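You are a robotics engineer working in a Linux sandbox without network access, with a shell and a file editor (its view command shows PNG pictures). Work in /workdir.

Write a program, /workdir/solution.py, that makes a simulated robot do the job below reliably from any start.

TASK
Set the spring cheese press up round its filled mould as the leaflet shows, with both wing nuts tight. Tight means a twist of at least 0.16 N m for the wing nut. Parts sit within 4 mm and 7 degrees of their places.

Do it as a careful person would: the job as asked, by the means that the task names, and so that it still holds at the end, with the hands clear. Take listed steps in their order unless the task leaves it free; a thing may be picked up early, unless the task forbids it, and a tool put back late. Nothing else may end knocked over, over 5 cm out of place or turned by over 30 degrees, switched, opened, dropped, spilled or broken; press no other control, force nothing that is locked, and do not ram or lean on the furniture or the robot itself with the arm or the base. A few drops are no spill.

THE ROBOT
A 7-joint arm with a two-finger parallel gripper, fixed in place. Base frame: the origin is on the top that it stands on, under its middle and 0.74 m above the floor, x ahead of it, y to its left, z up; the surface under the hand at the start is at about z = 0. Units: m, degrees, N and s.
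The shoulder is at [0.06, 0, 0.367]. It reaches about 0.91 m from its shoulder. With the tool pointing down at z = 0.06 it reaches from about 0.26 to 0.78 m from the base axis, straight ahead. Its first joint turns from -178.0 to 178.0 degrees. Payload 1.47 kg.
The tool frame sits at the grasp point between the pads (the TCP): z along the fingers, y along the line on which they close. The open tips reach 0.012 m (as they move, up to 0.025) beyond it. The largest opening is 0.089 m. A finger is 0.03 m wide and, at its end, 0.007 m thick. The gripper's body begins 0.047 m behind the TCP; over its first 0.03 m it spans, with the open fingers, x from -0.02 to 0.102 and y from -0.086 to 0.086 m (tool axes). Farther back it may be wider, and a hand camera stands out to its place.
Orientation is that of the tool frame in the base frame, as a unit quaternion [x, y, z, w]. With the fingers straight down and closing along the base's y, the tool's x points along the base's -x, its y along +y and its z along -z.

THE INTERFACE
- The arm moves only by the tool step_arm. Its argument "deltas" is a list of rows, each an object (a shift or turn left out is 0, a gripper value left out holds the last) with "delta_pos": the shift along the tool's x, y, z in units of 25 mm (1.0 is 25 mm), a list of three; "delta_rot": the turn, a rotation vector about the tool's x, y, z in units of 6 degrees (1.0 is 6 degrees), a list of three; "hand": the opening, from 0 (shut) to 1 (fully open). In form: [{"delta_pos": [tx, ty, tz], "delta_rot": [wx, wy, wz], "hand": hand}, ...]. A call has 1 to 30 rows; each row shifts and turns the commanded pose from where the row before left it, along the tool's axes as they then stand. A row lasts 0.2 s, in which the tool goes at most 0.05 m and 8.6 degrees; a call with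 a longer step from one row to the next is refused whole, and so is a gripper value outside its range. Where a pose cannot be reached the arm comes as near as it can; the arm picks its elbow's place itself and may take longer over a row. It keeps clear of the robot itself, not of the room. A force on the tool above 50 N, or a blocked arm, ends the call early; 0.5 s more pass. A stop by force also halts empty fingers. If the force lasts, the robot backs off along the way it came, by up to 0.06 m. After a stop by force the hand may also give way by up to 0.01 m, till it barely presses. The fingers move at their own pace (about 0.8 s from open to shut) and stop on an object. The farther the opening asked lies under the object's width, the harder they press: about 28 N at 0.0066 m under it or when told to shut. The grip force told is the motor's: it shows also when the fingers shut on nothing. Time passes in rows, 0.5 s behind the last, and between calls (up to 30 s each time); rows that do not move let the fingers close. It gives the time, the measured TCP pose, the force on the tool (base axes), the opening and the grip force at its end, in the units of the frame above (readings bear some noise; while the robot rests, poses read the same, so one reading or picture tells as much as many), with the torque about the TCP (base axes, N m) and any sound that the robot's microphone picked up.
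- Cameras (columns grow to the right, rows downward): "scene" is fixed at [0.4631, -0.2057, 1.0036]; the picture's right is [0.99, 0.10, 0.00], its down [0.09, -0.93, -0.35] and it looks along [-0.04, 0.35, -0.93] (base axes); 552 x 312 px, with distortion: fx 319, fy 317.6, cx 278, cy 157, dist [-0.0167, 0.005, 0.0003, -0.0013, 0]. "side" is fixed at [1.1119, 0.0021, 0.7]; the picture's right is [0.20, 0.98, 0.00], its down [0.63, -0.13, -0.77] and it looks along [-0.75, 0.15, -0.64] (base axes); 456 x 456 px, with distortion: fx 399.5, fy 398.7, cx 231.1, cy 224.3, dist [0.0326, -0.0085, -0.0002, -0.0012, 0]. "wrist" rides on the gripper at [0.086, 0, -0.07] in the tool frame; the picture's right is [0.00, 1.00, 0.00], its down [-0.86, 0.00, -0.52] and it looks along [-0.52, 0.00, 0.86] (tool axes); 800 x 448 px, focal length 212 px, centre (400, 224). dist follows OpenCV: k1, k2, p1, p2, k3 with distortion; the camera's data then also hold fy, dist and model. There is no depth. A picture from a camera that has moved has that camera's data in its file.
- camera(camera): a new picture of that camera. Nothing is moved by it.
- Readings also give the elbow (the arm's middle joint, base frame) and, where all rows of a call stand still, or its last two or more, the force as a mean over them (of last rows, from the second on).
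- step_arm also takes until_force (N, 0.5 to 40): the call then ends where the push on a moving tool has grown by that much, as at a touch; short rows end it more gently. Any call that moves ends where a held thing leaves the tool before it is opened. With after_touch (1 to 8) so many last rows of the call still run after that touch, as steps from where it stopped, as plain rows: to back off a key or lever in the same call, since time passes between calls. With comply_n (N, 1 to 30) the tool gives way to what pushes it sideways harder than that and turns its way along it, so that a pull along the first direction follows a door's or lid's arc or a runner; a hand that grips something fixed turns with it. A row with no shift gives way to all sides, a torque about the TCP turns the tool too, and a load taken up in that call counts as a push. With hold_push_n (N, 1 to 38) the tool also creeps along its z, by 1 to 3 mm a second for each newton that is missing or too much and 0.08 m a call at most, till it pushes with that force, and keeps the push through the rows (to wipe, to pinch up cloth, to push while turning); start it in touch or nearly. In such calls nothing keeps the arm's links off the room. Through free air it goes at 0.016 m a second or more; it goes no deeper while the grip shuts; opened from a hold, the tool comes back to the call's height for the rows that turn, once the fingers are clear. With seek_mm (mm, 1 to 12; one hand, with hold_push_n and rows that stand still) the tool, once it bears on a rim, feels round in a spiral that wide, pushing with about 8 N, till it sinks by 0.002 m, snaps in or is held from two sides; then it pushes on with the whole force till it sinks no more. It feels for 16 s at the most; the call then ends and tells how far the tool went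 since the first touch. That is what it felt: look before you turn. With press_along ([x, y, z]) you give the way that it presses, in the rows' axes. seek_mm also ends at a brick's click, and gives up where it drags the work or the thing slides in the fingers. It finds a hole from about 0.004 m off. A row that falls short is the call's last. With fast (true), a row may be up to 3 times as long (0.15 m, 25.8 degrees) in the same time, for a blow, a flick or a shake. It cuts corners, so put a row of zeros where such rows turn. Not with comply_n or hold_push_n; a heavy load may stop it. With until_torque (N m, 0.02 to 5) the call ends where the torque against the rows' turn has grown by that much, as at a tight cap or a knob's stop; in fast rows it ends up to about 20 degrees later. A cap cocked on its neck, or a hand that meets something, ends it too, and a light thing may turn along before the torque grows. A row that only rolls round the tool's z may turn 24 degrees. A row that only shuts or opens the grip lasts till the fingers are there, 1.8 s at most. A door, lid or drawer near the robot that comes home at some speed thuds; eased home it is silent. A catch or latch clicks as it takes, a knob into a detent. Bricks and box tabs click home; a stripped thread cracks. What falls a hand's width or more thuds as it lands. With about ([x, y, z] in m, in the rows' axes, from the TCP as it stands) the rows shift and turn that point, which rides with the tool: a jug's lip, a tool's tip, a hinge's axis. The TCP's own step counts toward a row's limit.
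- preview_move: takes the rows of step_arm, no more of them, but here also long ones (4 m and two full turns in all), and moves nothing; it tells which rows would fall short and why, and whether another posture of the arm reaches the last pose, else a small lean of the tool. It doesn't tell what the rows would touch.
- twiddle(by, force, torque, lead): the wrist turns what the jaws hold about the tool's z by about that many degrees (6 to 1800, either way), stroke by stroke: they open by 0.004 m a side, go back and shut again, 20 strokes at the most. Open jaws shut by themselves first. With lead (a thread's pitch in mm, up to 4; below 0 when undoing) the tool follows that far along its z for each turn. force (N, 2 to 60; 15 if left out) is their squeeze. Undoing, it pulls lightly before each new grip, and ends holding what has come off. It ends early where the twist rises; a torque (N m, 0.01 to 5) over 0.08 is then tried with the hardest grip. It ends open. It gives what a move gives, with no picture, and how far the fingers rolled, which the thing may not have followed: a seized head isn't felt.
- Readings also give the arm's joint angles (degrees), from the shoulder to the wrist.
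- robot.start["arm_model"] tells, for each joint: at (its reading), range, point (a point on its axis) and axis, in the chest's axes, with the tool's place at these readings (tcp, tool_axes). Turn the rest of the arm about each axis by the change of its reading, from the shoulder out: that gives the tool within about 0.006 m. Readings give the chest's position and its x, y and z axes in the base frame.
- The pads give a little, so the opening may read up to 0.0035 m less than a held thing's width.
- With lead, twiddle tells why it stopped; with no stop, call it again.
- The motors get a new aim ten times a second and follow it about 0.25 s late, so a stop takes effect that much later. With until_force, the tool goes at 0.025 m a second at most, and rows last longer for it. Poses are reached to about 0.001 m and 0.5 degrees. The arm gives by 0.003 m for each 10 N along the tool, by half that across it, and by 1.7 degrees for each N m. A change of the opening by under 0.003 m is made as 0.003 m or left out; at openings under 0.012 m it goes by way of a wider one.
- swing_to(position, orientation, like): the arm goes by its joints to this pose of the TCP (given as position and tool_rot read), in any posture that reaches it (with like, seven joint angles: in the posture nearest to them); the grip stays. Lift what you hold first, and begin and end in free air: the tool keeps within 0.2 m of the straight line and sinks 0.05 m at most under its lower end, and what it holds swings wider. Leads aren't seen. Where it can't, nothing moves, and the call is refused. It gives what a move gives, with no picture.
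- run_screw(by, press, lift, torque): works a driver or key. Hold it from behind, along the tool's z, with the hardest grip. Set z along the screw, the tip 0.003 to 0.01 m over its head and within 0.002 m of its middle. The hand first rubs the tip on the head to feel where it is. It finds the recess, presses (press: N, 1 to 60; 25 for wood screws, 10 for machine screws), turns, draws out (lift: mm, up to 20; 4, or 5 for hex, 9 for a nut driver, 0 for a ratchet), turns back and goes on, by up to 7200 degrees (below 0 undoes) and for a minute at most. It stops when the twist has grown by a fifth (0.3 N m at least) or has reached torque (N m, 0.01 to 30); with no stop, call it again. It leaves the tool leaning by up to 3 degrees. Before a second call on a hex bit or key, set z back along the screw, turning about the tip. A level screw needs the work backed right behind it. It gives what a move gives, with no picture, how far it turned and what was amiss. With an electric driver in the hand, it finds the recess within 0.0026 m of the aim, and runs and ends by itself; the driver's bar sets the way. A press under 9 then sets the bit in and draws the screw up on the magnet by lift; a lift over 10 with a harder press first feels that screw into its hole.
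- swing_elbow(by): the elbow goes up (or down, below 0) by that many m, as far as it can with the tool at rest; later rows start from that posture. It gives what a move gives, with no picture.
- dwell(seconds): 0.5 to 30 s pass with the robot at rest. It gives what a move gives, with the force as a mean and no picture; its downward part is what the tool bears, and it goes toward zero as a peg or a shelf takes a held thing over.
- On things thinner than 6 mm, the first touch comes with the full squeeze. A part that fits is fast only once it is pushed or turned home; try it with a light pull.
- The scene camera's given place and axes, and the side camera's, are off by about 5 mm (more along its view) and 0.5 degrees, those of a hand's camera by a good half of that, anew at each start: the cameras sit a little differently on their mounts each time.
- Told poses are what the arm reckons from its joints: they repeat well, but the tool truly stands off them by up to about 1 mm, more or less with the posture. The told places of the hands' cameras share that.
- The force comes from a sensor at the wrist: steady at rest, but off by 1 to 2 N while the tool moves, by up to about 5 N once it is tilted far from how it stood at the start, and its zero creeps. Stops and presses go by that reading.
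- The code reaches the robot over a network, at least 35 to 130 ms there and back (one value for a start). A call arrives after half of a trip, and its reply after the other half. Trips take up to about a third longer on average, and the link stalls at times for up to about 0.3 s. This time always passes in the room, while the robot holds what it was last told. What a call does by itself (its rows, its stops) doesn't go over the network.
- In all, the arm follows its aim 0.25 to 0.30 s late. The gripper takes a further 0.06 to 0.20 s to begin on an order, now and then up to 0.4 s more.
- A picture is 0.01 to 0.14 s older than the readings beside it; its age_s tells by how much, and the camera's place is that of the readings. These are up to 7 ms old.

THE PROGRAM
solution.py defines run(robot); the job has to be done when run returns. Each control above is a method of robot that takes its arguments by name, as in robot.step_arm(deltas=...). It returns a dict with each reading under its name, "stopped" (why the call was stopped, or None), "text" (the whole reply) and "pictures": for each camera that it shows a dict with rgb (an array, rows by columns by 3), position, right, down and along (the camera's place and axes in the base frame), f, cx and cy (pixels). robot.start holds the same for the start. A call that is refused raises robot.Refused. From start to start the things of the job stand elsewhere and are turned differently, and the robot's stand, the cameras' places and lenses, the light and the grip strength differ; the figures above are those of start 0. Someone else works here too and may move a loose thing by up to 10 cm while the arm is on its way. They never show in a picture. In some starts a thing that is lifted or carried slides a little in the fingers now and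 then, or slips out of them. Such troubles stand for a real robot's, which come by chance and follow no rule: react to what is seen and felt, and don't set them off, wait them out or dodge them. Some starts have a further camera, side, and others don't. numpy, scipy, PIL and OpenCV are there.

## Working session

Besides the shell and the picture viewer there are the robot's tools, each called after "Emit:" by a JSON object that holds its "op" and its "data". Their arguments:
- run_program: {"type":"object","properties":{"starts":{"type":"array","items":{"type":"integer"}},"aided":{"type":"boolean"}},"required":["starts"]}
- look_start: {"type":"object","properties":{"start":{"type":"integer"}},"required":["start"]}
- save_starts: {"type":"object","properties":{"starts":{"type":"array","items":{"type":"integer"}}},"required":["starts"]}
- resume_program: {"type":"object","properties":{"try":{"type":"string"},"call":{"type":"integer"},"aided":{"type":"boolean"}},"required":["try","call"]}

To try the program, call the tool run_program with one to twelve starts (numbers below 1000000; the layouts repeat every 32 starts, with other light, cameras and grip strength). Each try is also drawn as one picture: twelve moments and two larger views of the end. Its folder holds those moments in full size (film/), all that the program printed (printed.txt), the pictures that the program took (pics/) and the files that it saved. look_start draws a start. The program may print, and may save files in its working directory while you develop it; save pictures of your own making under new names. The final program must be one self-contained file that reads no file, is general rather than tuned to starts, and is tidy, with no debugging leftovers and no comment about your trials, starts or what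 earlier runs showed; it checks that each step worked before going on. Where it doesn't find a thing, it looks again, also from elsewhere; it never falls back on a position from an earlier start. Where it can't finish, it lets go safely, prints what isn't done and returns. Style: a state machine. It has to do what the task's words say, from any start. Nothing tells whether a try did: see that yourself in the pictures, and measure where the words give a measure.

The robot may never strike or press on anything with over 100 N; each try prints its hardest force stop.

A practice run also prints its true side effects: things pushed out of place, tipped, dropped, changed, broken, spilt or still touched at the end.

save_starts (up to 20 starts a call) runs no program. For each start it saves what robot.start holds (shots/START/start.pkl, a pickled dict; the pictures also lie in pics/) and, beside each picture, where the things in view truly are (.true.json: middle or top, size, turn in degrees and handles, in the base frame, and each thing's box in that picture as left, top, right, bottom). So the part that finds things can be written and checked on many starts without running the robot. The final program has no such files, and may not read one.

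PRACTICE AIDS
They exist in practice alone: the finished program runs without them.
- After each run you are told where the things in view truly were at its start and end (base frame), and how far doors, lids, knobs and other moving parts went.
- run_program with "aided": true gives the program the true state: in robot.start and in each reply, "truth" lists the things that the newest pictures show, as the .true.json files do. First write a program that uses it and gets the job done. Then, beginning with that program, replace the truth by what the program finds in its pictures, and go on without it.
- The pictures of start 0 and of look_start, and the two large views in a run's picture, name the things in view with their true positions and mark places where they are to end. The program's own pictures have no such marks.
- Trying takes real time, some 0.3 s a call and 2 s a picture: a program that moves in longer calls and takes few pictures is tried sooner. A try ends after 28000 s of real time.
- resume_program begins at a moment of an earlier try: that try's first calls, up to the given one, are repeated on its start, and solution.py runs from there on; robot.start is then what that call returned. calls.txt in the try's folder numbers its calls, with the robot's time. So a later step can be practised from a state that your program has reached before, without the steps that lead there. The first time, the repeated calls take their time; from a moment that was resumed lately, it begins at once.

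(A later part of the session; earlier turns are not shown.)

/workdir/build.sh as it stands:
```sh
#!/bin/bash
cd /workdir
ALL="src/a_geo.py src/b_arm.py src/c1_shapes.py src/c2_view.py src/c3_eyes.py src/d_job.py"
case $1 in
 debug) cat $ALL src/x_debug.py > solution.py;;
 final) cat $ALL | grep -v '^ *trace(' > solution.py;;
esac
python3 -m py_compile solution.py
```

```bash
cd /workdir && cat src/b_arm.py src/c1_shapes.py
```

```text
# ---------------------------------------------------------------- moving

class Arm:
    """The robot's controls, in terms of poses in the base frame."""

    def __init__(self, robot):
        self.robot, self.kin = robot, Kinematics(robot.start)
        self.read(robot.start)
        self.aim = self.pose

    def read(self, reply):
        self.pose = Pose(np.array(reply["position"], float), Rotation.from_quat(reply["tool_rot"]).as_matrix())
        self.q = np.radians(reply["joint angles"])
        self.force, self.torque = np.array(reply["wrist_force"]), np.array(reply["torque"])
        self.width, self.stopped = reply["width"], reply["stopped"]

    def follow(self, poses, **options):
        """Goes through the poses, one a row. Returns whether it got to the last one."""
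        for first in range(0, len(poses), 30):
            rows = []
            for pose in poses[first:first + 30]:
                step, self.aim = self.aim.inverse() @ pose, pose
                rows.append({"delta_pos": (step.p / 0.025).tolist(), "delta_rot": (np.degrees(rotvec(step.R)) / 6).tolist()})
            self.read(self.robot.step_arm(deltas=rows, **options))
            if self.stopped or "hold_push_n" in options or "comply_n" in options:
                self.aim = self.pose
            if self.stopped:
                return False
        return np.linalg.norm(self.pose.p - self.aim.p) < 4 * MM

    def move(self, goal, pace=0.03, **options):
        """Goes straight to a pose, by pace metres a row at the most."""
        start, turn = self.aim, rotvec(goal.R @ self.aim.R.T)
        count = int(max(np.linalg.norm(goal.p - start.p) / pace, np.degrees(np.linalg.norm(turn)) / 6)) + 1
        parts = np.arange(1, count + 1) / count
        return self.follow([Pose(start.p + (goal.p - start.p) * t, rot(turn * t) @ start.R) for t in parts], **options)

    def shift(self, shift, pace=0.03, **options):
        return self.move(self.aim.shifted(shift), pace, **options)

    def twist(self, degrees, about, pace=22, **options):
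        """Turns clockwise round the upright line through a point."""
        count = int(abs(degrees) / pace) + 1
        parts = np.arange(1, count + 1) / count
        return self.follow([self.aim.turned(spin(-degrees * t), about) for t in parts], **options)

    def swing(self, q, goal=None):
        """Goes by the joints to a posture, in legs short enough to stay on the direct way."""
        start = self.q
        legs = int(np.abs(q - start)[:6].max() / np.radians(45)) + 1
        for leg in range(1, legs + 1):
            posture = start + (q - start) * leg / legs
            pose = goal if goal is not None and leg == legs else self.kin.forward(posture)
            self.read(self.robot.swing_to(position=pose.p.tolist(), like=np.degrees(posture).tolist(),
                                          orientation=Rotation.from_matrix(pose.R).as_quat().tolist()))
            self.aim = self.pose if self.stopped else pose
            if self.stopped:
                raise Setback(self.stopped)

    def set_jaws(self, opening):
        self.read(self.robot.step_arm(deltas=[{"hand": float(np.clip(opening / FULL_OPENING, 0, 1))}]))

    def rest(self):
        self.read(self.robot.dwell(seconds=0.5))

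    def picture(self):
        return self.robot.camera(camera="wrist")["pictures"]["wrist"]


# ---------------------------------------------------------------- planning

@dataclass
class Option:
    """A pose that the hand might take, and the way to it."""
    pose: Pose
    opening: float
    cost: float = 0.0
    width: float = 0.0       # of the part between the jaws
    give: float = 0.0        # by which they may shut further on it
    rise: float = 0.10       # the hand comes down to the pose from this far above it
    above: np.ndarray = None  # the joints up there

    def grips(self, width):
        """Whether jaws that have shut to this width are on the part."""
        return self.width - self.give - 4 * MM < width < self.width + 4 * MM


def pinch(yaw, tilt, point, width, most_rise):
    """The tool pose for a grip over a point, with the lowest corner of the finger tips at the point's height.

    Tilted tips slope up from that corner; over the point they are no more than most_rise higher."""
    slope = np.sin(np.radians(abs(tilt)))
    inset = min(PAD_HALF, most_rise / max(slope, 1e-6))
    R = down(yaw, tilt)
    return Pose(point + UP * inset * slope + R[:, 0] * np.sign(tilt) * (PAD_HALF - inset) - R[:, 2] * tip_reach(width), R)


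class Planner:
    TILTS = (0, -10, 10, -20, 20, -30, 30, 38, -40, 46, -50, 55)
    LEAST_ROOM, GOOD_ROOM = 3 * MM, 20 * MM

    def __init__(self, kin, world):
        self.kin, self.world = kin, world
        self.random = np.random.default_rng(0)
        self.variety = 0         # by which costs are blurred, and narrower ways allowed

    def grasps(self, part):
        """Ways to take a part from the table."""
        kind, pose, options = part.kind, part.pose, []

        def add(yaw, tilt, point, width, opening, most_rise, cost=0.0, give=0.0):
            options.append(Option(pinch(yaw, tilt, point, width, most_rise), opening, cost + abs(tilt) / 10, width, give))
            if opening > width + 0.012:
                options.append(Option(options[-1].pose, width + 0.009, options[-1].cost + 2, width, give))

        for tilt in self.TILTS:
            if not part.upright:
                axis = heading(pose.R[:, 2])
                for yaw in (axis, axis + 180):
                    if kind is not BAR:
                        add(yaw, tilt, pose(UP * 0.016) * FLAT, kind.length, kind.length + 0.016, 2 * MM)
                    between_wings = NUT.height - SHOULDER if kind is NUT else 0
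                    add(yaw + 90, tilt, part.middle * FLAT, kind.height, kind.height + 0.018, 6 * MM, 1 + abs(tilt) / 10, between_wings)
                continue
            for yaw in range(0, 360, 15) if kind.is_round else (pose.yaw, pose.yaw + 180):
                places = [(0, 0)]
                if kind is DISH:
                    places = [(side * (DISH.width / 2 - 1.5 * MM) * level(yaw + 90), 0) for side in (-1, 1)]
                if kind is BAR:
                    places = [(along * pose.R[:, 0], abs(along) / 0.015) for along in (0, -0.03, 0.03, -0.055, 0.055)]
                for aside, cost in places:
                    add(yaw, tilt, pose.p + UP * kind.tips_at + aside, kind.held_width, kind.opening, min(5 * MM, kind.height / 4), cost)
        return options

    def righting_grasps(self, part):
        """Ways to take a lying part so that a tilt of the hand stands it up, with the fingers clear of its underside."""
        kind, axis = part.kind, part.pose.R[:, 2]
        if kind is BAR:
            edge = part.middle + UP * 5 * MM
            return [Option(pinch(part.pose.yaw + turn, 0, edge, kind.height, 0), kind.height + 0.018, width=kind.height) for turn in (0, 180)]
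        options = []
        for tilt in (0,) if kind is NUT else (-20, -25):
            R = down(heading(axis), tilt)
            tips = part.pose(UP * 0.022) * FLAT + UP * PAD_HALF * np.sin(np.radians(-tilt))
            options.append(Option(Pose(tips - R[:, 2] * tip_reach(kind.length), R), kind.length + 0.012, width=kind.length))
        return options

    def placings(self, part, hold, seat, yaws):
        """Ways to bring a held part to a seat; hold is its pose in the tool frame."""
        kind = part.kind
        rise = max(kind.mouth, ROD_TOP if kind in (DISH, MOULD) else 0) + 0.03 - kind.seat
        opening = min(kind.held_width + 0.012, FULL_OPENING)
        return [Option((seat @ hold.inverse()).turned(spin(yaw), seat.p), opening, rise=rise) for yaw in yaws]

    def rank(self, options, part=None, but=()):
        """Drops options that bring the hand too near to something, and sorts the rest by cost."""
        fingers = np.array([carried(finger_balls(option.opening), option.pose) for option in options])
        palms = np.array([carried(PALM_BALLS, option.pose) for option in options])
        over_table = (palms[..., 2] - palms[..., 3]).min(-1)
        room = np.minimum(self.world.room(fingers, [part, *but]), np.minimum(self.world.room(palms, but) - 3 * MM, over_table))
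        for option, gap in zip(options, room):
            option.cost += max(0, self.GOOD_ROOM - gap) / (4 * MM) + self.variety * self.random.random()
        return sorted((option for option, gap in zip(options, room) if gap > self.LEAST_ROOM), key=lambda option: option.cost)

    def posture(self, option):
        """Finds the arm's posture for an option. Returns its added cost, which is infinite if there is none."""
        least = np.inf
        for elbow in (0, 60, -60) if np.linalg.norm(option.pose(-0.247 * UP) - self.kin.shoulder) < 0.725 else ():
            q = self.kin.solve(option.pose, elbow) if least > 2.5 else None
            if q is None:
                continue
            above, freedom = self.kin.glide(q, UP * option.rise)
            if freedom < (0.06 if q[3] > np.pi / 2 else 0.025):
                continue
            links = np.array([self.kin.link_balls(q), self.kin.link_balls(above)])
            room = min(self.world.room(links, fixed=LINK_OBSTACLES).min(), (links[..., 2] - links[..., 3]).min())
            berth = (gaps([STAND_POST], links[:, -1, :3]) - links[:, -1, 3]).min()
            cost = abs(elbow) / 40 + 0.1 / freedom + 2 * (max(abs(q[6]), abs(above[6])) / np.radians(160)) ** 4 + max(0, 4 - berth / 0.01)
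            if room > 0.012 and berth > 0 and cost < least:
                option.above, least = above, cost
        return least

    def best(self, options, part=None, but=(), suits=lambda option: True):
        chosen, least = None, np.inf
        for option in self.rank(options, part, but) if options else ():
            if option.cost + 1 > least:
                break
            extra = self.posture(option)
            if option.cost + extra < least and suits(option):
                chosen, least = option, option.cost + extra
        return chosen

    def room_along(self, postures, balls, but):
        """The least room that the hand (balls, in the tool frame) and the arm have on a way through joint space."""
        hands, links = [], []
        for a, b in zip(postures, postures[1:]):
            for t in np.linspace(0, 1, 2 + int(np.abs(b - a).max() / np.radians(2))):
                hands.append(carried(balls, self.kin.forward(a + (b - a) * t)))
                links.append(self.kin.link_balls(a + (b - a) * t))
        hands, links = np.array(hands), np.array(links)
        over_table = min((group[..., 2] - group[..., 3]).min() for group in (hands, links))
        return min(self.world.room(hands, but).min(), self.world.room(links, but, LINK_OBSTACLES).min(), over_table)

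    def route(self, q, goal, balls, but):
        """The lowest clear way from one posture to another: the rise at its start and end, and the postures between."""
        kin = self.kin
        ends = [kin.forward(q), kin.forward(goal)]
        routes = []
        for height in (0, 0.14, 0.20, 0.26, 0.30, 0.34):
            rises = [max(0, height - end.p[2]) for end in ends]
            (first, _), (last, _) = kin.glide(q, UP * rises[0]), kin.glide(goal, UP * rises[1])
            if first is None or last is None:
                continue
            lofts, outward = [], []
            for end, posture in zip(ends, (first, last)):
                azimuth = min(kin.azimuth(end.p), LAST_AZIMUTH)
                yaw = heading(np.cross(UP, end.R[:, 1]))
                lofts.append(kin.solve(Pose(kin.around(azimuth, 0.42, 0.36), down(yaw))))
                if apart(end.p, kin.shoulder) < 0.28:
                    outward.append(kin.glide(posture, level(azimuth) * 0.14)[0])
            for middle in ([], lofts, outward):
                if all(posture is not None for posture in middle):
                    room = self.room_along([first, *middle, last], balls, but)
                    routes.append((room, rises, middle + [last]))
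                    if room > 0.025:
                        return routes[-1][1:]
        if routes and max(route[0] for route in routes) > max(1, 8 - 3 * self.variety) * MM:
            return max(routes, key=lambda route: route[0])[1:]
        raise Setback("there is no clear way for the arm")


# ---------------------------------------------------------------- shapes, as the camera sees them

ROUNDING = 0.2 * MM       # what a rounded corner takes off an outline


def line(a, b):
    """Points of an edge, each with the edge's direction: (n, 2, 3)."""
    a, b = np.array(a, float), np.array(b, float)
    length = np.linalg.norm(b - a)
    count = int(np.clip(length / (2.5 * MM), 2, 40))
    points = a + (b - a) * ((np.arange(count) + 0.5) / count)[:, None]
    return np.stack([points, np.tile((b - a) / length, (count, 1))], 1)


def ring(radius, middle):
    angles = np.linspace(0, 2 * np.pi, int(np.clip(radius / (0.35 * MM), 14, 64)), endpoint=False)
    out = np.c_[np.cos(angles), np.sin(angles), 0 * angles]
    return np.stack([middle + radius * out, np.cross(UP, out)], 1)


class Body:
    """A convex piece of something; it hides what lies behind it."""

    def __init__(self, corners, edges=()):
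        self.faces = np.unique(spatial.ConvexHull(corners).equations.round(6), axis=0)
        self.fixed_edges = list(edges)
        self.core = np.vstack([share * corners + (1 - share) * corners.mean(0) for share in (0.4, 0.7)])

    def edges(self, eye):
        return self.fixed_edges

    def hides(self, points, eye):
        height = points @ self.faces[:, :3].T + self.faces[:, 3] + 0.15 * MM
        climb = (eye - points) @ self.faces[:, :3].T
        crossing = -height / np.where(climb == 0, 1e-12, climb)
        return np.where(climb < 0, crossing, 0).max(1, initial=0) < np.where(climb >= 0, crossing, 1).min(1, initial=1)


class Drum(Body):
    """An upright cylinder with slightly rounded rims; marks are the radii of further circles on its top."""

    def __init__(self, radius, bottom, top, at=(0, 0), marks=()):
        self.radius, self.ends = radius, np.array([(*at, bottom + ROUNDING), (*at, top - ROUNDING)], float)
        rings = [ring(radius - ROUNDING, end) for end in self.ends]
        super().__init__(np.vstack(rings)[::2, 0], rings + [ring(mark, self.ends[1]) for mark in marks])

    def edges(self, eye):
        toward = (eye - self.ends[0]) * FLAT
        turn = np.degrees(np.arccos(min(1, self.radius / np.linalg.norm(toward))))
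        return self.fixed_edges + [line(*(self.ends + self.radius * level(heading(toward) + side * turn))) for side in (-1, 1)]


class Cup(Drum):
    """A drum with a wall 3 mm thick and an open top."""

    def __init__(self, kind):
        self.inner = kind.width / 2 - 3 * MM
        super().__init__(kind.width / 2, 0, kind.height, marks=[self.inner])

    def hides(self, points, eye):
        at_rim = points + (eye - points) * (self.ends[1, 2] - points[:, 2:]) / (eye[2] - points[:, 2:])
        in_sight = np.maximum(np.hypot(*points.T[:2]), np.hypot(*at_rim.T[:2])) < self.inner
        return super().hides(points, eye) & ~in_sight


class Coil(Drum):
    """The spring: a drum from afar; from near by, the sides of that drum and the wire of its two end turns."""
    WIRE = 0.8 * MM

    def __init__(self):
        super().__init__(SPRING.width / 2 - 0.3 * MM, 0.3 * MM, SPRING.height - 0.3 * MM)
        turns = np.linspace(0, 7, 141)
        heights = np.interp(turns, [0, 1, 6, 7], [self.WIRE, 3 * MM, SPRING.height - 3 * MM, SPRING.height - self.WIRE])
        wire = np.array([(SPRING.width / 2 - self.WIRE) * level(360 * turn) + UP * z for turn, z in zip(turns, heights)])
        along = np.gradient(wire, axis=0)
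        self.wire = np.stack([wire, along / np.linalg.norm(along, axis=1, keepdims=True)], 1)[np.abs(turns - 3.5) > 2.5]
        self.faces[:, 3] += 2 * MM    # one sees into the coil

    def edges(self, eye):
        if np.linalg.norm(eye) > 0.22:
            return super().edges(eye)
        points, along = self.wire.transpose(1, 0, 2)
        across = np.cross(along, eye - points)
        across *= self.WIRE / np.linalg.norm(across, axis=1, keepdims=True)
        return super().edges(eye)[-2:] + [np.stack([points + side * across, along], 1) for side in (-1, 1)]


def prism(outline, thickness, marks=()):
    """An outline in x and z, drawn out along y."""
    sides = [np.insert(np.array(outline, float), 1, side * thickness / 2, axis=1) for side in (-1, 1)]
    edges = [line(a, b) for side in sides for a, b in zip(side, np.roll(side, 1, 0))] + [line(a, b) for a, b in zip(*sides)]
    return Body(np.vstack(sides), edges + list(marks))


def block(kind, rounding, marks=()):
    corners = [(x * (kind.length / 2 - rounding), z * (kind.height - rounding)) for x, z in ((-1, 0), (1, 0), (1, 1), (-1, 1))]
    return prism(corners, kind.width - 2 * rounding, marks)


def leaflet_face():
    corners = np.array([(x * LEAFLET.length / 2, up * LEAFLET_RUN - LEAFLET.width / 2, up * LEAFLET.height)
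                        for x, up in ((-1, 0), (1, 0), (1, 1), (-1, 1))])
    face = Body(np.vstack([corners, corners + [0, 2 * MM, 0]]), [line(a, b) for a, b in zip(corners, np.roll(corners, 1, 0))])
    face.core = np.vstack([line(*(corners[:2] + (corners[3] - corners[0]) * up))[2:-2:4, 0] for up in np.arange(0.1, 1, 0.2)])
    return face


WING = np.array([(8, 2), (14, 4.5), (21, 16), (19, 21), (12, 20), (7, 12)]) * MM
SHAPES = {
    BASE: [block(BASE, 2 * ROUNDING)] + [Drum(ROD_RADIUS, 0.042, ROD_TOP - 0.5 * MM, (side * ROD_AT, 0)) for side in (-1, 1)],
    LEAFLET: [leaflet_face()],
    DISH: [Cup(DISH)],
    MOULD: [Cup(MOULD)],
    FOLLOWER: [Drum(FOLLOWER.width / 2, 0, SHOULDER), Drum(KNOB_RADIUS, SHOULDER, FOLLOWER.height)],
    BAR: [block(BAR, ROUNDING / 2, [ring(4.6 * MM, [side * ROD_AT, 0, BAR.height]) for side in (-1, 1)])],
    SPRING: [Coil()],
    COLLAR: [Drum(COLLAR.width / 2, 0, COLLAR.height, marks=[4.6 * MM])],
    NUT: [Drum(NUT.width / 2, 0, SHOULDER, marks=[4.3 * MM])] + [prism(WING * [side, 1], 4 * MM) for side in (-1, 1)],
}


def box(x, y, z):
    return Body(np.array([(a, b, c) for a in x for b in y for c in z]))


STAND_BODIES = [box((-0.135, 0.140), (-0.130, 0.220), (0.065, 0.105)), Drum(0.11, 0, 0.07), Drum(0.07, 0.1, 0.4, (0.06, 0)),
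                Drum(0.035, 0.1, 1, (-0.09, 0.17))]


def finger_outline():
    """The outline of the fully open fingers, in the tool frame."""
    edges = (((15, 48, 11.2), (15, 51, 11.2)), ((15, 52.15, 10), (15, 52.15, -4)),
             ((11, 45.26, 12.5), (-11, 45.26, 12.5)), ((-16, 45.26, 10), (-16, 45.26, -16)))
    return np.vstack([line(*(np.array(edge) * [MM, side * MM, MM])) for edge in edges for side in (-1, 1)])


def hand_bodies(opening):
    """The gripper, in the tool frame."""
    tip, pad, bodies = tip_reach(opening), opening / 2, [box((-0.025, 0.022), (-0.05, 0.05), (-0.13, -0.044))]
    for side in (-1, 1):
        bodies.append(box((-0.0155, 0.0155), (side * pad, side * (pad + 0.008)), (tip - 0.06, tip + 0.5 * MM)))
        linkage = ((pad, tip - 0.016), (pad + 0.012, tip - 0.016), (pad + 0.024, tip - 0.044), (pad, tip - 0.06))
        knuckle = ((pad, tip - 0.042), (pad + 0.024, tip - 0.040), (0.063 + 0.31 * opening, -0.064), (0.02, -0.064))
        bodies += [Body(np.array([(x, side * y, z) for x in (-0.016, 0.016) for y, z in part])) for part in (linkage, knuckle)]
    return bodies


def hidden(points, eye, things):
    """Which points lie behind one of the things, given as (pose, bodies)."""
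    behind = np.zeros(len(points), bool)
    for pose, bodies in things:
        inward = pose.inverse()
        for body in bodies:
            behind |= body.hides(inward(points), inward(eye))
    return behind
```

```bash
cd /workdir && cat src/c2_view.py src/c3_eyes.py
```

```text
# ---------------------------------------------------------------- pictures

def sample(image, pixels):
    pixels = np.asarray(pixels, np.float32)
    return cv2.remap(image, pixels.reshape(len(pixels), -1, 2), None, cv2.INTER_LINEAR).reshape(pixels.shape[:-1] + image.shape[2:])


def blur(image, sigma):
    return cv2.GaussianBlur(image, (0, 0), sigma)


def ramp(values, zero, one):
    return np.clip((values - zero) / (one - zero), 0, 1).astype(np.float32)


def surroundings(image):
    """The image without its small things."""
    coarse = ndimage.median_filter(cv2.resize(image, None, fx=0.25, fy=0.25, interpolation=cv2.INTER_AREA), 11)
    return cv2.resize(coarse, image.shape[::-1])


@dataclass
class Calibration:
    mount: Pose = field(default_factory=lambda: Pose(np.zeros(3)))    # the camera's true pose in its told frame
    warmth: float = 0.0      # of the table's colour
    light: float = 0.0
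    offset: np.ndarray = field(default_factory=lambda: np.zeros(3))    # of the tool's told places from the camera's


class View:
    """A picture of the hand's camera."""

    def __init__(self, picture, tool, opening, calibration):
        axes = Rotation.from_matrix(np.transpose([picture["right"], picture["down"], picture["along"]])).as_matrix()
        self.told, self.calibration = Pose(np.array(picture["position"], float), axes), calibration
        self.focal, self.centre = picture["f"], np.array([picture["cx"], picture["cy"]]) - 0.5
        self.tool, self.in_the_way = tool, [(tool, hand_bodies(opening)), (Pose(np.zeros(3)), STAND_BODIES)]
        rgb = blur(picture["rgb"].astype(np.float32), 0.6)
        self.size = np.array(rgb.shape[1::-1])
        red, green, blue = np.log(rgb + 4).transpose(2, 0, 1)
        self.light, self.warmth = (red + green + blue) / 3, blur(red - (green + blue) / 2, 0.7)
        scale = 8 * (blur(rgb.mean(2), 6)[..., None] + 25)
        self.slopes = [cv2.Sobel(rgb, cv2.CV_32F, dx, 1 - dx) / scale for dx in (1, 0)]
        self.likenesses = {}

    @property
    def camera(self):
        return (self.told @ self.calibration.mount).shifted(self.calibration.offset)

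    def project(self, points):
        local = self.camera.inverse()(points)
        return local[..., :2] / np.maximum(local[..., 2:], MM) * self.focal + self.centre

    def on_table(self, pixels):
        camera = self.camera
        rays = np.c_[(pixels - self.centre) / self.focal, np.ones(len(pixels))] @ camera.R.T
        return camera.p - rays * camera.p[2] / np.minimum(rays[:, 2:], -1e-3)

    def shows(self, points, things):
        framed = (np.abs(self.project(points) - self.size / 2) < self.size / 2 - 4).all(1)
        return framed & ~hidden(points, self.camera.p, self.in_the_way + things)

    def open_table(self, things):
        """An image that is 1 where nothing stands between the camera and the table."""
        pixels = np.dstack(np.meshgrid(*(np.arange(1.5, size, 4) for size in self.size)))
        covered = hidden(self.on_table(pixels.reshape(-1, 2)), self.camera.p, self.in_the_way + things)
        clear = cv2.erode(1 - covered.reshape(pixels.shape[:2]).astype(np.float32), np.ones((2, 2)))
        return cv2.resize(clear, self.light.shape[::-1])

    def bare(self):
        """An image that is 1 where the colour is the table's, in light or shade."""
        too_light = min(self.calibration.light + 0.7, np.log(240))
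        glare = ramp(cv2.dilate(self.light, np.ones((5, 5))), too_light - 0.15, too_light)
        return ramp(self.warmth - self.calibration.warmth, 0.19, 0.11) * (1 - glare)

    def colour_match(self, kind):
        """An image that is 1 where the colour suits a kind of part."""
        warmer = self.warmth - self.calibration.warmth
        if kind in (BASE, FOLLOWER, BAR, NUT):
            glint = ramp(self.light, np.log(215), np.log(235)) if kind is NUT else 0
            return np.maximum(ramp(warmer, 0.25, 0.42), glint)
        neutral = ramp(warmer, 0.52, 0.36)
        if kind is COLLAR:
            return neutral * ramp(warmer, 0.04, 0.12) * ramp(self.light - self.calibration.light, 0, -0.4)
        if kind is SPRING:
            sparkle = np.sqrt(blur((self.light - blur(self.light, 2)) ** 2, 2))
            return neutral * ramp(warmer, 0.04, 0.14) * ramp(sparkle, 0.03, 0.08)
        if kind is LEAFLET:
            printed = np.sqrt(blur((self.light - blur(self.light, 3)) ** 2, 8))
            return ramp(printed, 0.04, 0.12) * (1 - self.bare())
        return neutral * (1 - self.bare())

    def likeness(self, kind):
        if kind not in self.likenesses:
            self.likenesses[kind] = self.colour_match(kind)
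        return self.likenesses[kind]

    def edges(self, kind, pose, things):
        """The edge points of a part that show in this picture, in the part's frame."""
        edges = np.vstack([edge for body in SHAPES[kind] for edge in body.edges(pose.inverse()(self.camera.p))])
        return edges[self.shows(pose(edges[:, 0]), [(pose, SHAPES[kind]), *things])]

    def normals(self, points, directions):
        """Where edge points lie in the picture, and the way across the edge there."""
        pixels = self.project(points)
        along = self.project(points + directions * 0.1 * MM) - pixels
        return pixels, along[..., ::-1] * [1, -1] / (np.linalg.norm(along, axis=-1, keepdims=True) + 1e-9)

    def contrast(self, pixels, normals):
        """How sharply the colour changes across an edge, and not along it."""
        dx, dy = (sample(slope, pixels) for slope in self.slopes)
        nx, ny = normals[..., :1].astype(np.float32), normals[..., 1:].astype(np.float32)
        across, along = np.linalg.norm(dx * nx + dy * ny, axis=-1), np.linalg.norm(dx * ny - dy * nx, axis=-1)
        return np.maximum(across - 0.5 * along, 0)


def belief(contrast):
    return contrast ** 2 / (contrast ** 2 + 0.04 ** 2)


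class Fit:
    """Fits a part's edges to pictures.

    The part may shift along and turn about the axes of a frame, by about spread (three lengths, three angles)."""
    STEPS = np.arange(-4, 4.1, 0.5)

    def __init__(self, kind, prior, frame, spread, views, things):
        self.kind, self.prior, self.frame, self.views, self.things = kind, prior, frame, views, things
        self.spread = np.r_[spread[:3], np.radians(spread[3:])]
        self.pose, self.quality = prior, 0.0

    def moved(self, changes):
        """Places and axes of the part after changes (m, 6), which are in units of the spread."""
        changes = changes * self.spread
        turns = Rotation.from_rotvec(changes[:, 3:] @ self.frame.R.T).as_matrix()
        return self.frame(changes[:, :3]) + turns @ (self.prior.p - self.frame.p), turns @ self.prior.R

    def posed(self, change):
        places, axes = self.moved(change[None])
        return Pose(places[0], axes[0])

    def seen(self, change):
        sights = [(view, view.edges(self.kind, self.posed(change), self.things)) for view in self.views]
        return [(view, edges) for view, edges in sights if len(edges) > 8]

    def drawn(self, view, edges, changes):
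        places, axes = self.moved(changes)
        return view.normals(edges[:, 0] @ axes.transpose(0, 2, 1) + places[:, None], edges[:, 1] @ axes.transpose(0, 2, 1))

    def refine(self, change, sights):
        """Pulls the edge points to the nearest edges in the pictures. Returns the change and the share that met one."""
        for reach in (2.5, 2, 1.5, 1.2, 1, 1):
            rows, misses, weights = [], [], []
            for view, edges in sights:
                pixels, normals = self.drawn(view, edges, change + np.vstack([np.zeros(6), 1e-3 * np.eye(6)]))
                rows.append(((pixels[1:] - pixels[0]) * normals[0]).sum(-1).T / 1e-3)
                across = normals[0][:, None]
                profile = view.contrast(pixels[0][:, None] + across * self.STEPS[:, None], across)
                left, here, right = profile[:, :-2], profile[:, 1:-1], profile[:, 2:]
                peaks = self.STEPS[1:-1] + 0.25 * (right - left) / np.maximum(2 * here - left - right, 1e-6)
                worth = ((here >= left) & (here > right)) * belief(here) / (1 + (peaks / reach) ** 2) ** 2
                best = np.arange(len(edges)), worth.argmax(1)
                misses.append(peaks[best] * (worth[best] > 0))
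                weights.append(worth[best])
            J, miss, weight = np.vstack(rows), np.concatenate(misses), np.concatenate(weights)
            trust = weight * 150 / len(weight)
            change = change + np.linalg.solve(J.T * trust @ J + np.eye(6), J.T * trust @ miss - change)
        return change, weight.sum() / (len(weight) + 10)

    def filled(self):
        """The share of the part's outline that is filled with its colour."""
        points = self.pose(np.vstack([body.core for body in SHAPES[self.kind][:1 if self.kind is BASE else None]]))
        shares = [sample(view.likeness(self.kind), view.project(points))[view.shows(points, self.things)] for view in self.views]
        return np.concatenate(shares + [[1]]).mean()

    def solve(self, tries):
        """Tries poses at random within the spread, and refines the best of them."""
        sights = self.seen(np.zeros(6))
        if not sights:
            return self
        changes = np.random.default_rng(0).normal(size=(tries, 6)) * np.linspace(0, 1.3, tries)[:, None] ** 0.5
        stride = 1 + sum(len(edges) for _, edges in sights) // 150
        scores = np.hstack([belief(view.contrast(*self.drawn(view, edges[::stride], changes))) for view, edges in sights]).mean(1)
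        found = [self.refine(change, sights) for change in changes[[0, *np.argsort(-scores)[:1 + tries // 400]]]]
        change = max(found, key=lambda result: result[1] - 0.004 * result[0] @ result[0])[0]
        sights = self.seen(change)
        if sights:
            change, met = self.refine(change, sights)
            self.pose = self.posed(change)
            self.quality = met * self.filled()
        return self


def best_fit(kind, prior, frame, spread, views, things, tries):
    """A fit that, in a single view of a spring, also tries where its wire ends."""
    fits = []
    for phase in range(0, 360, 45 if kind is SPRING and len(views) == 1 else 360):
        turn = Pose(np.zeros(3), spin(phase))
        fits.append(Fit(kind, prior @ turn, frame, spread, views, things).solve(tries))
        fits[-1].pose = fits[-1].pose @ turn.inverse()
    return max(fits, key=lambda fit: fit.quality)


def likeliest(fits):
    """The first of the fits, unless another is clearly better."""
    return max(fits, key=lambda fit: fit.quality * (1.25 if fit is fits[0] else 1))


class FingerFit(Fit):
    """Fits the open fingers, which tells how the camera is shifted on its mount."""

    def __init__(self, view):
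        super().__init__(None, view.tool, Pose(view.tool.p, view.camera.R), (3 * MM, 3 * MM, 6 * MM, 0.3, 0.3, 0.3), [view], [])

    def seen(self, change):
        return [(self.views[0], finger_outline())]

    def filled(self):
        return 1


# ---------------------------------------------------------------- finding things

def table_grid(views, reach, cell):
    """Points of the table, up to a reach beyond the places of the views."""
    places = np.array([view.camera.p[:2] for view in views])
    x, y = np.meshgrid(*(np.arange(low - reach, high + reach, cell) for low, high in zip(places.min(0), places.max(0))))
    return np.dstack([x, y, 0 * x])


def learn_table_colour(views, calibration):
    """The table is the large thing in view with the coolest colour."""
    warmth, light = np.array([view.warmth for view in views]), np.array([view.light for view in views])
    counts, levels = np.histogram(warmth[light > 3.7], np.arange(-0.5, 0.3, 0.01))
    counts = ndimage.gaussian_filter1d(counts.astype(float), 1.5)
    peaks = (counts == ndimage.maximum_filter1d(counts, 5)) & (counts > 0.15 * counts.max())
    calibration.warmth = levels[np.argmax(peaks)] + 0.005
    calibration.light = np.median(light[np.abs(warmth - calibration.warmth) < 0.05])


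def learn_mount(views, calibration):
    """Finds how the camera sits on its mount.

    The open fingers give its shift. Its turn is that by which the table's grain lies alike in all views."""
    rows = np.vstack([np.c_[view.told.R, np.eye(3)] for view in views] + [0.2 * np.eye(6)[3:]])
    to_tool = np.concatenate([view.tool.p - view.told.p for view in views] + [np.zeros(3)])
    told, calibration.offset = np.linalg.lstsq(rows, to_tool, rcond=None)[0].reshape(2, 3)
    seen = np.median([view.camera.inverse()(FingerFit(view).solve(12000).pose.p) for view in views], axis=0)

    def mount(turn):
        return Pose(told - rot(turn) @ seen, rot(turn))

    cell, turn = 1.5 * MM, np.zeros(3)
    calibration.mount = mount(turn)
    grid = table_grid(views, 0.35, cell)
    for pyramid in (1, 0):
        tops = []
        for view in views:
            pixels, eye = view.project(grid), view.camera.p
            table = cv2.erode((blur(view.warmth, 1.3) < calibration.warmth + 0.1).astype(np.float32), np.ones((5, 5)))
            good = ((sample(table, pixels) > 0.99) & (np.linalg.norm(grid - eye, axis=2) < 1.7 * eye[2])).astype(np.float32)
            light = sample(view.light, pixels) * good
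            fine, coarse = (blur(light, sigma) / (blur(good, sigma) + 1e-4) for sigma in (1, 4))
            tops.append(((128 + 127 * np.tanh(15 * (fine - coarse) * good)).astype(np.uint8),
                         cv2.erode(good.astype(np.uint8), np.ones((25, 25)))))
        matches = []
        for i, j in zip(*np.tril_indices(len(views), -1)):
            spots = cv2.goodFeaturesToTrack(tops[i][0], 60, 0.02, 15, mask=tops[i][1] & tops[j][1], blockSize=15)
            if spots is not None:
                others, found, _ = cv2.calcOpticalFlowPyrLK(tops[i][0], tops[j][0], spots, None, winSize=(31, 31), maxLevel=pyramid)
                matches.append([(view, view.project(grid[0, 0] + np.insert(cells[found > 0], 2, 0, axis=1) * cell))
                                for view, cells in ((views[i], spots), (views[j], others))])

        def misses(turn):
            calibration.mount = mount(turn)
            return np.concatenate([(a.on_table(in_a) - b.on_table(in_b))[:, :2].ravel() for (a, in_a), (b, in_b) in matches] + [turn * 0.1]) / MM

        turn = optimize.least_squares(misses, turn, loss="cauchy", f_scale=0.7, x_scale=MM).x
        calibration.mount = mount(turn)


class Chart:
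    """The table from above, put together from several views."""
    CELL = 3 * MM

    def __init__(self, views):
        self.views, self.grid = views, table_grid(views, 0.65, self.CELL)
        self.shown, self.bare = self.through(0)

    def through(self, height):
        """The cells that are in view at a height, and those through which the bare table is seen."""
        shown = self.weights(height, []) > 0
        return shown.any(0).astype(np.float32), (self.layers(height, View.bare) * shown).max(0)

    def layers(self, height, image_of):
        return np.array([sample(image_of(view), view.project(self.grid + UP * height)) for view in self.views])

    def weights(self, height, things):
        """How well each view shows each cell."""
        slants = np.array([np.linalg.norm(self.grid - view.camera.p, axis=2) / view.camera.p[2] for view in self.views])
        return (self.layers(height, lambda view: view.open_table(things)) > 0.9) * ramp(slants, 2.6, 1.3)

    def gaps(self, solids):
        return np.array([gaps(solids, row) for row in self.grid])

    def peaks(self, scores, count, span):
        rows, columns = np.nonzero((scores == ndimage.maximum_filter(scores, span)) & (scores > 0))
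        order = np.argsort(-scores[rows, columns])[:count]
        return list(zip(rows[order], columns[order]))

    def footprints(self, kind, solids):
        """Likely poses of a large part, with their scores: the table is covered under it and bare round it."""
        size = np.arange(-90, 91) * self.CELL
        cells = np.dstack([*np.meshgrid(size, size), np.zeros((len(size), len(size)))])
        bare = np.maximum(self.bare, self.through({LEAFLET: 0, FOLLOWER: SHOULDER}.get(kind, kind.height - 2 * MM))[1])
        covered = self.shown * (1 - bare)

        def share(image, zone):
            return cv2.filter2D(image, -1, zone / zone.sum(), borderType=cv2.BORDER_CONSTANT)

        best, yaws = np.zeros((2, *bare.shape))
        for yaw in [0] if kind.is_round else range(0, 360 if kind is LEAFLET else 180, 4):
            gap = gaps(Part(kind, Pose(np.zeros(3), spin(yaw))).solids()[:1], cells - UP)
            inside, band = (gap < -2 * MM) & (gap > -0.04), (gap > 4 * MM) & (gap < 0.016)
            if kind is LEAFLET:    # only its front and one of its corners need show
                depth, along = cells @ level(yaw + 90) + kind.width / 2, cells @ level(yaw)
                corners = [share(bare, band & (depth > 0) & (depth < 0.04) & (side * along > 0)) *
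                           share(covered, inside & (depth < 0.04) & (side * along > kind.length / 2 - 0.03)) for side in (-1, 1)]
                scores = (share(covered, inside & (depth < 0.04)) * share(bare, band & (depth < 0)) * np.maximum(*corners)) ** 2
            else:
                scores = share(covered, inside) * share(bare, band)
            best, yaws = np.maximum(best, scores), np.where(scores > best, yaw, yaws)
        best *= self.gaps(solids) > 0.01
        return [(best[cell], [resting(kind, self.grid[cell], tipped(yaws[cell], lean)) for lean in kind.leans])
                for cell in self.peaks(best, 6, 21)]

    def cue(self, kind, view):
        """Where a view shows a spot like a small part: brass for a nut, dark for a collar, sparkling for a spring."""
        dark = ramp(surroundings(view.light) - view.light, 0.15, 0.5)
        grey = ramp(view.warmth - surroundings(view.warmth), 0.03, 0.14)
        return blur(view.likeness(kind) * {NUT: 1, COLLAR: dark, SPRING: grey * (1 - dark)}[kind], 1)

    def spots(self, kind, solids, things):
        """Likely places of a small part, with their scores and the poses that it may have there."""
        height = min(kind.height, kind.width) / 2
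        weights = self.weights(height, things)
        cue = (self.layers(height, lambda view: self.cue(kind, view)) * weights).sum(0) / (weights.sum(0) + 0.5)
        scores = 1.7 * (blur(cue, 1.5) - blur(cue, 6)) * (blur(self.bare, 10) > 0.5) * (self.gaps(solids) > 4 * MM)
        return [(scores[cell], ways_to_rest(kind, self.grid[cell])) for cell in self.peaks(scores, 6, 9)]


class Eyes:
    """Finds the parts in pictures and notes their poses in the world."""
    LEAST_MERIT = {BASE: 0.3, LEAFLET: 0.14, DISH: 0.18, MOULD: 0.28, FOLLOWER: 0.28, BAR: 0.35, SPRING: 0.14, COLLAR: 0.25, NUT: 0.25}
    LEAST_QUALITY = {BASE: 0.17, DISH: 0.27, MOULD: 0.27, FOLLOWER: 0.25, BAR: 0.5, SPRING: 0.17, COLLAR: 0.2, NUT: 0.17}
    LEAST_ON_PRESS = (0.4, 0.27)    # for the large parts, and for those on a rod

    def __init__(self, arm, world):
        self.arm, self.world, self.calibration = arm, world, Calibration()
        self.strictness = 1.0    # is lowered while the search goes badly

    def look(self):
        return View(self.arm.picture(), self.arm.pose, self.arm.width, self.calibration)

    def placed(self, but=()):
        return [part for part in self.world.known() + [self.world.leaflet] if part.pose is not None and part not in but]

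    def things(self, but=()):
        return [(part.pose, SHAPES[part.kind]) for part in self.placed(but)]

    def fit(self, part, prior, views, shift, turn, lift=0.3 * MM, tries=600):
        """Fits a resting part that may be off its prior pose by a shift, a turn round the upright, and a lift."""
        turn = 0 if part.kind.is_round and prior.lean < 20 else turn
        lean = np.degrees(lift / max(part.kind.length, 0.06))
        frame = Pose(prior(UP * part.kind.height / 2))
        return best_fit(part.kind, prior, frame, (shift, shift, lift, lean, lean, turn), views, self.things([part]), tries)

    def candidates(self, part, chart):
        """Poses that a part may have on the table, the likeliest first."""
        others = self.placed([part] + self.world.steps * (part is self.world.base))
        solids = [STAND_PLATE] + self.world.backdrop() + [solid for other in others for solid in other.solids()]
        large = part.kind.width > 0.025
        found = []
        for score, priors in chart.footprints(part.kind, solids) if large else chart.spots(part.kind, solids, self.things()):
            fits = [self.fit(part, prior, chart.views, *((8 * MM, 3) if large else (4 * MM, 15))) for prior in priors]
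            fit = max(fits, key=lambda fit: fit.quality)
            found.append((score * fit.quality, fit.pose))
        trace("  CANDIDATES", part.kind.name, [round(float(merit), 2) for merit, _ in found])
        least = self.LEAST_MERIT[part.kind] * self.strictness
        return [pose for merit, pose in sorted(found, key=lambda entry: -entry[0]) if merit > least]

    def get_bearings(self, views):
        """Learns the camera and finds the base and the leaflet. Returns the chart of the views."""
        learn_table_colour(views, self.calibration)
        learn_mount(views, self.calibration)
        trace("  MOUNT", self.calibration.mount.p * 1e3, np.degrees(rotvec(self.calibration.mount.R)), self.calibration.warmth, self.calibration.light)
        world, chart = self.world, Chart(views)
        for part in (world.base, world.leaflet):
            for pose in self.candidates(part, chart)[:1]:
                turned = part.kind is BASE and part.pose is not None and abs(wrap(pose.yaw - part.pose.yaw)) > 90
                world.place(part, pose @ Pose(np.zeros(3), spin(180 * turned)))
        return chart

    def search(self, views):
        """Finds the loose parts, the large ones first, and the bare spots between them."""
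        world = self.world
        loose = [part for part in world.steps if not part.fitted]
        for part in loose:
            part.pose = None
        chart = self.get_bearings(views)
        for kind in (BAR, FOLLOWER, DISH, MOULD, NUT, COLLAR, SPRING):
            parts = [part for part in loose if part.kind is kind]
            poses = self.candidates(parts[0], chart) if parts else []
            for part in reversed(parts):    # if one of a pair is missing, it is the one that was last in the hand
                part.pose = poses[0] if poses else None
                poses = [pose for pose in poses if apart(Part(kind, pose).middle, part.middle) > 0.014]
        known = chart.gaps([STAND_PLATE] + [solid for part in self.placed() for solid in part.solids()]) < 0.03
        margin = ndimage.distance_transform_edt((blur(chart.bare, 2) > 0.5) | known) * chart.CELL
        spots = np.dstack([chart.grid, margin])[::10, ::10].reshape(-1, 4)
        world.bare_spots = spots[spots[:, 3] > 0.05]
        trace("  FOUND", world)

    def accept(self, part, fit, least=None):
        """Notes a fit's pose if the fit is good, and says whether it is."""
        trace("  FIT", part.kind.name, fit)
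        good = fit.quality > (least or self.LEAST_QUALITY[part.kind])
        if good:
            self.world.place(part, fit.pose)
        return good

    def find_on_press(self, part, priors, views):
        """Whether a part is seen near one of the given poses."""
        fits = [self.fit(part, prior, views, 4 * MM, 15, 3 * MM) for prior in priors]
        return self.accept(part, max(fits, key=lambda fit: fit.quality), self.LEAST_ON_PRESS[bool(part.rod)])

    def find(self, part, view):
        """Fits a part close to where it is believed to be; a small one may have tipped over."""
        kind = part.kind
        shift, turn = {BASE: (2 * MM, 1), BAR: (5 * MM, 4)}.get(kind, (5 * MM, 10))
        if part.on_table:
            fit = self.fit(part, part.at_rest(), [view], shift, turn, tries=2000)
            if part.rod and fit.quality < 0.45:
                fit = likeliest([fit] + [self.fit(part, prior, [view], shift, 15) for prior in ways_to_rest(kind, part.middle)])
        else:
            fit = self.fit(part, part.pose, [view], shift, turn, 2 * MM, 2000)
        if not self.accept(part, fit):
            raise Setback(f"the {kind.name} is not where it was")

    def in_hand(self, part, hold, view):
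        """The held part's pose in the tool frame; it may have slid down or turned a little between the pads."""
        frame = Pose(view.tool(UP * 0.015), spin(heading(np.cross(UP, view.tool.R[:, 1]))))
        spread = (1.5 * MM, 0.7 * MM, 3 * MM, 1.5, 2, 1)
        if part.kind is DISH:
            spread = (2.5 * MM, 2.5 * MM, 3 * MM, 2, 2, 3)
        if part.rod:
            spread = (0.4 * MM, 0.5 * MM, 2 * MM, 0.5, 1, 8 if part.kind is NUT else 0)
        priors = [(view.tool @ hold).shifted(-UP * slid) for slid in np.arange(0, part.kind.height - part.kind.tips_at, 7 * MM)]
        fit = likeliest([best_fit(part.kind, prior, frame, spread, [view], self.things([part]), 2000) for prior in priors])
        trace("  HAND", part.kind.name, fit)
        if fit.quality > self.LEAST_QUALITY[part.kind]:
            hold = view.tool.inverse() @ fit.pose
        view.in_the_way.append((view.tool @ hold, SHAPES[part.kind]))
        return hold

    def on_seat(self, part, view):
        """Whether a part is seen in its place in the press."""
        height = part.pose.p[2] if part.kind is NUT else part.kind.seat
        part.pose = Pose(self.world.seat(part).p * FLAT + UP * height, spin(part.pose.yaw))
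        self.find(self.world.base, view)
        prior = Pose(self.world.seat(part).p * FLAT + UP * height, part.pose.R)
        fit = self.fit(part, prior, [view], 0.6 * MM if part.rod else 2.5 * MM, 20 if part.kind is NUT else 1, 2 * MM, 2000)
        return self.accept(part, fit, self.LEAST_ON_PRESS[bool(part.rod)]) and self.world.seated(part)
```

```bash
cd /workdir && ./build.sh final && grep -c trace solution.py; tail -5 solution.py; cp solution.py dev/final_v1.py
```

```text
0
        self.arm.shift(UP * max(0, 0.32 - self.arm.pose.p[2]))


def run(robot):
    Job(robot).run()
```

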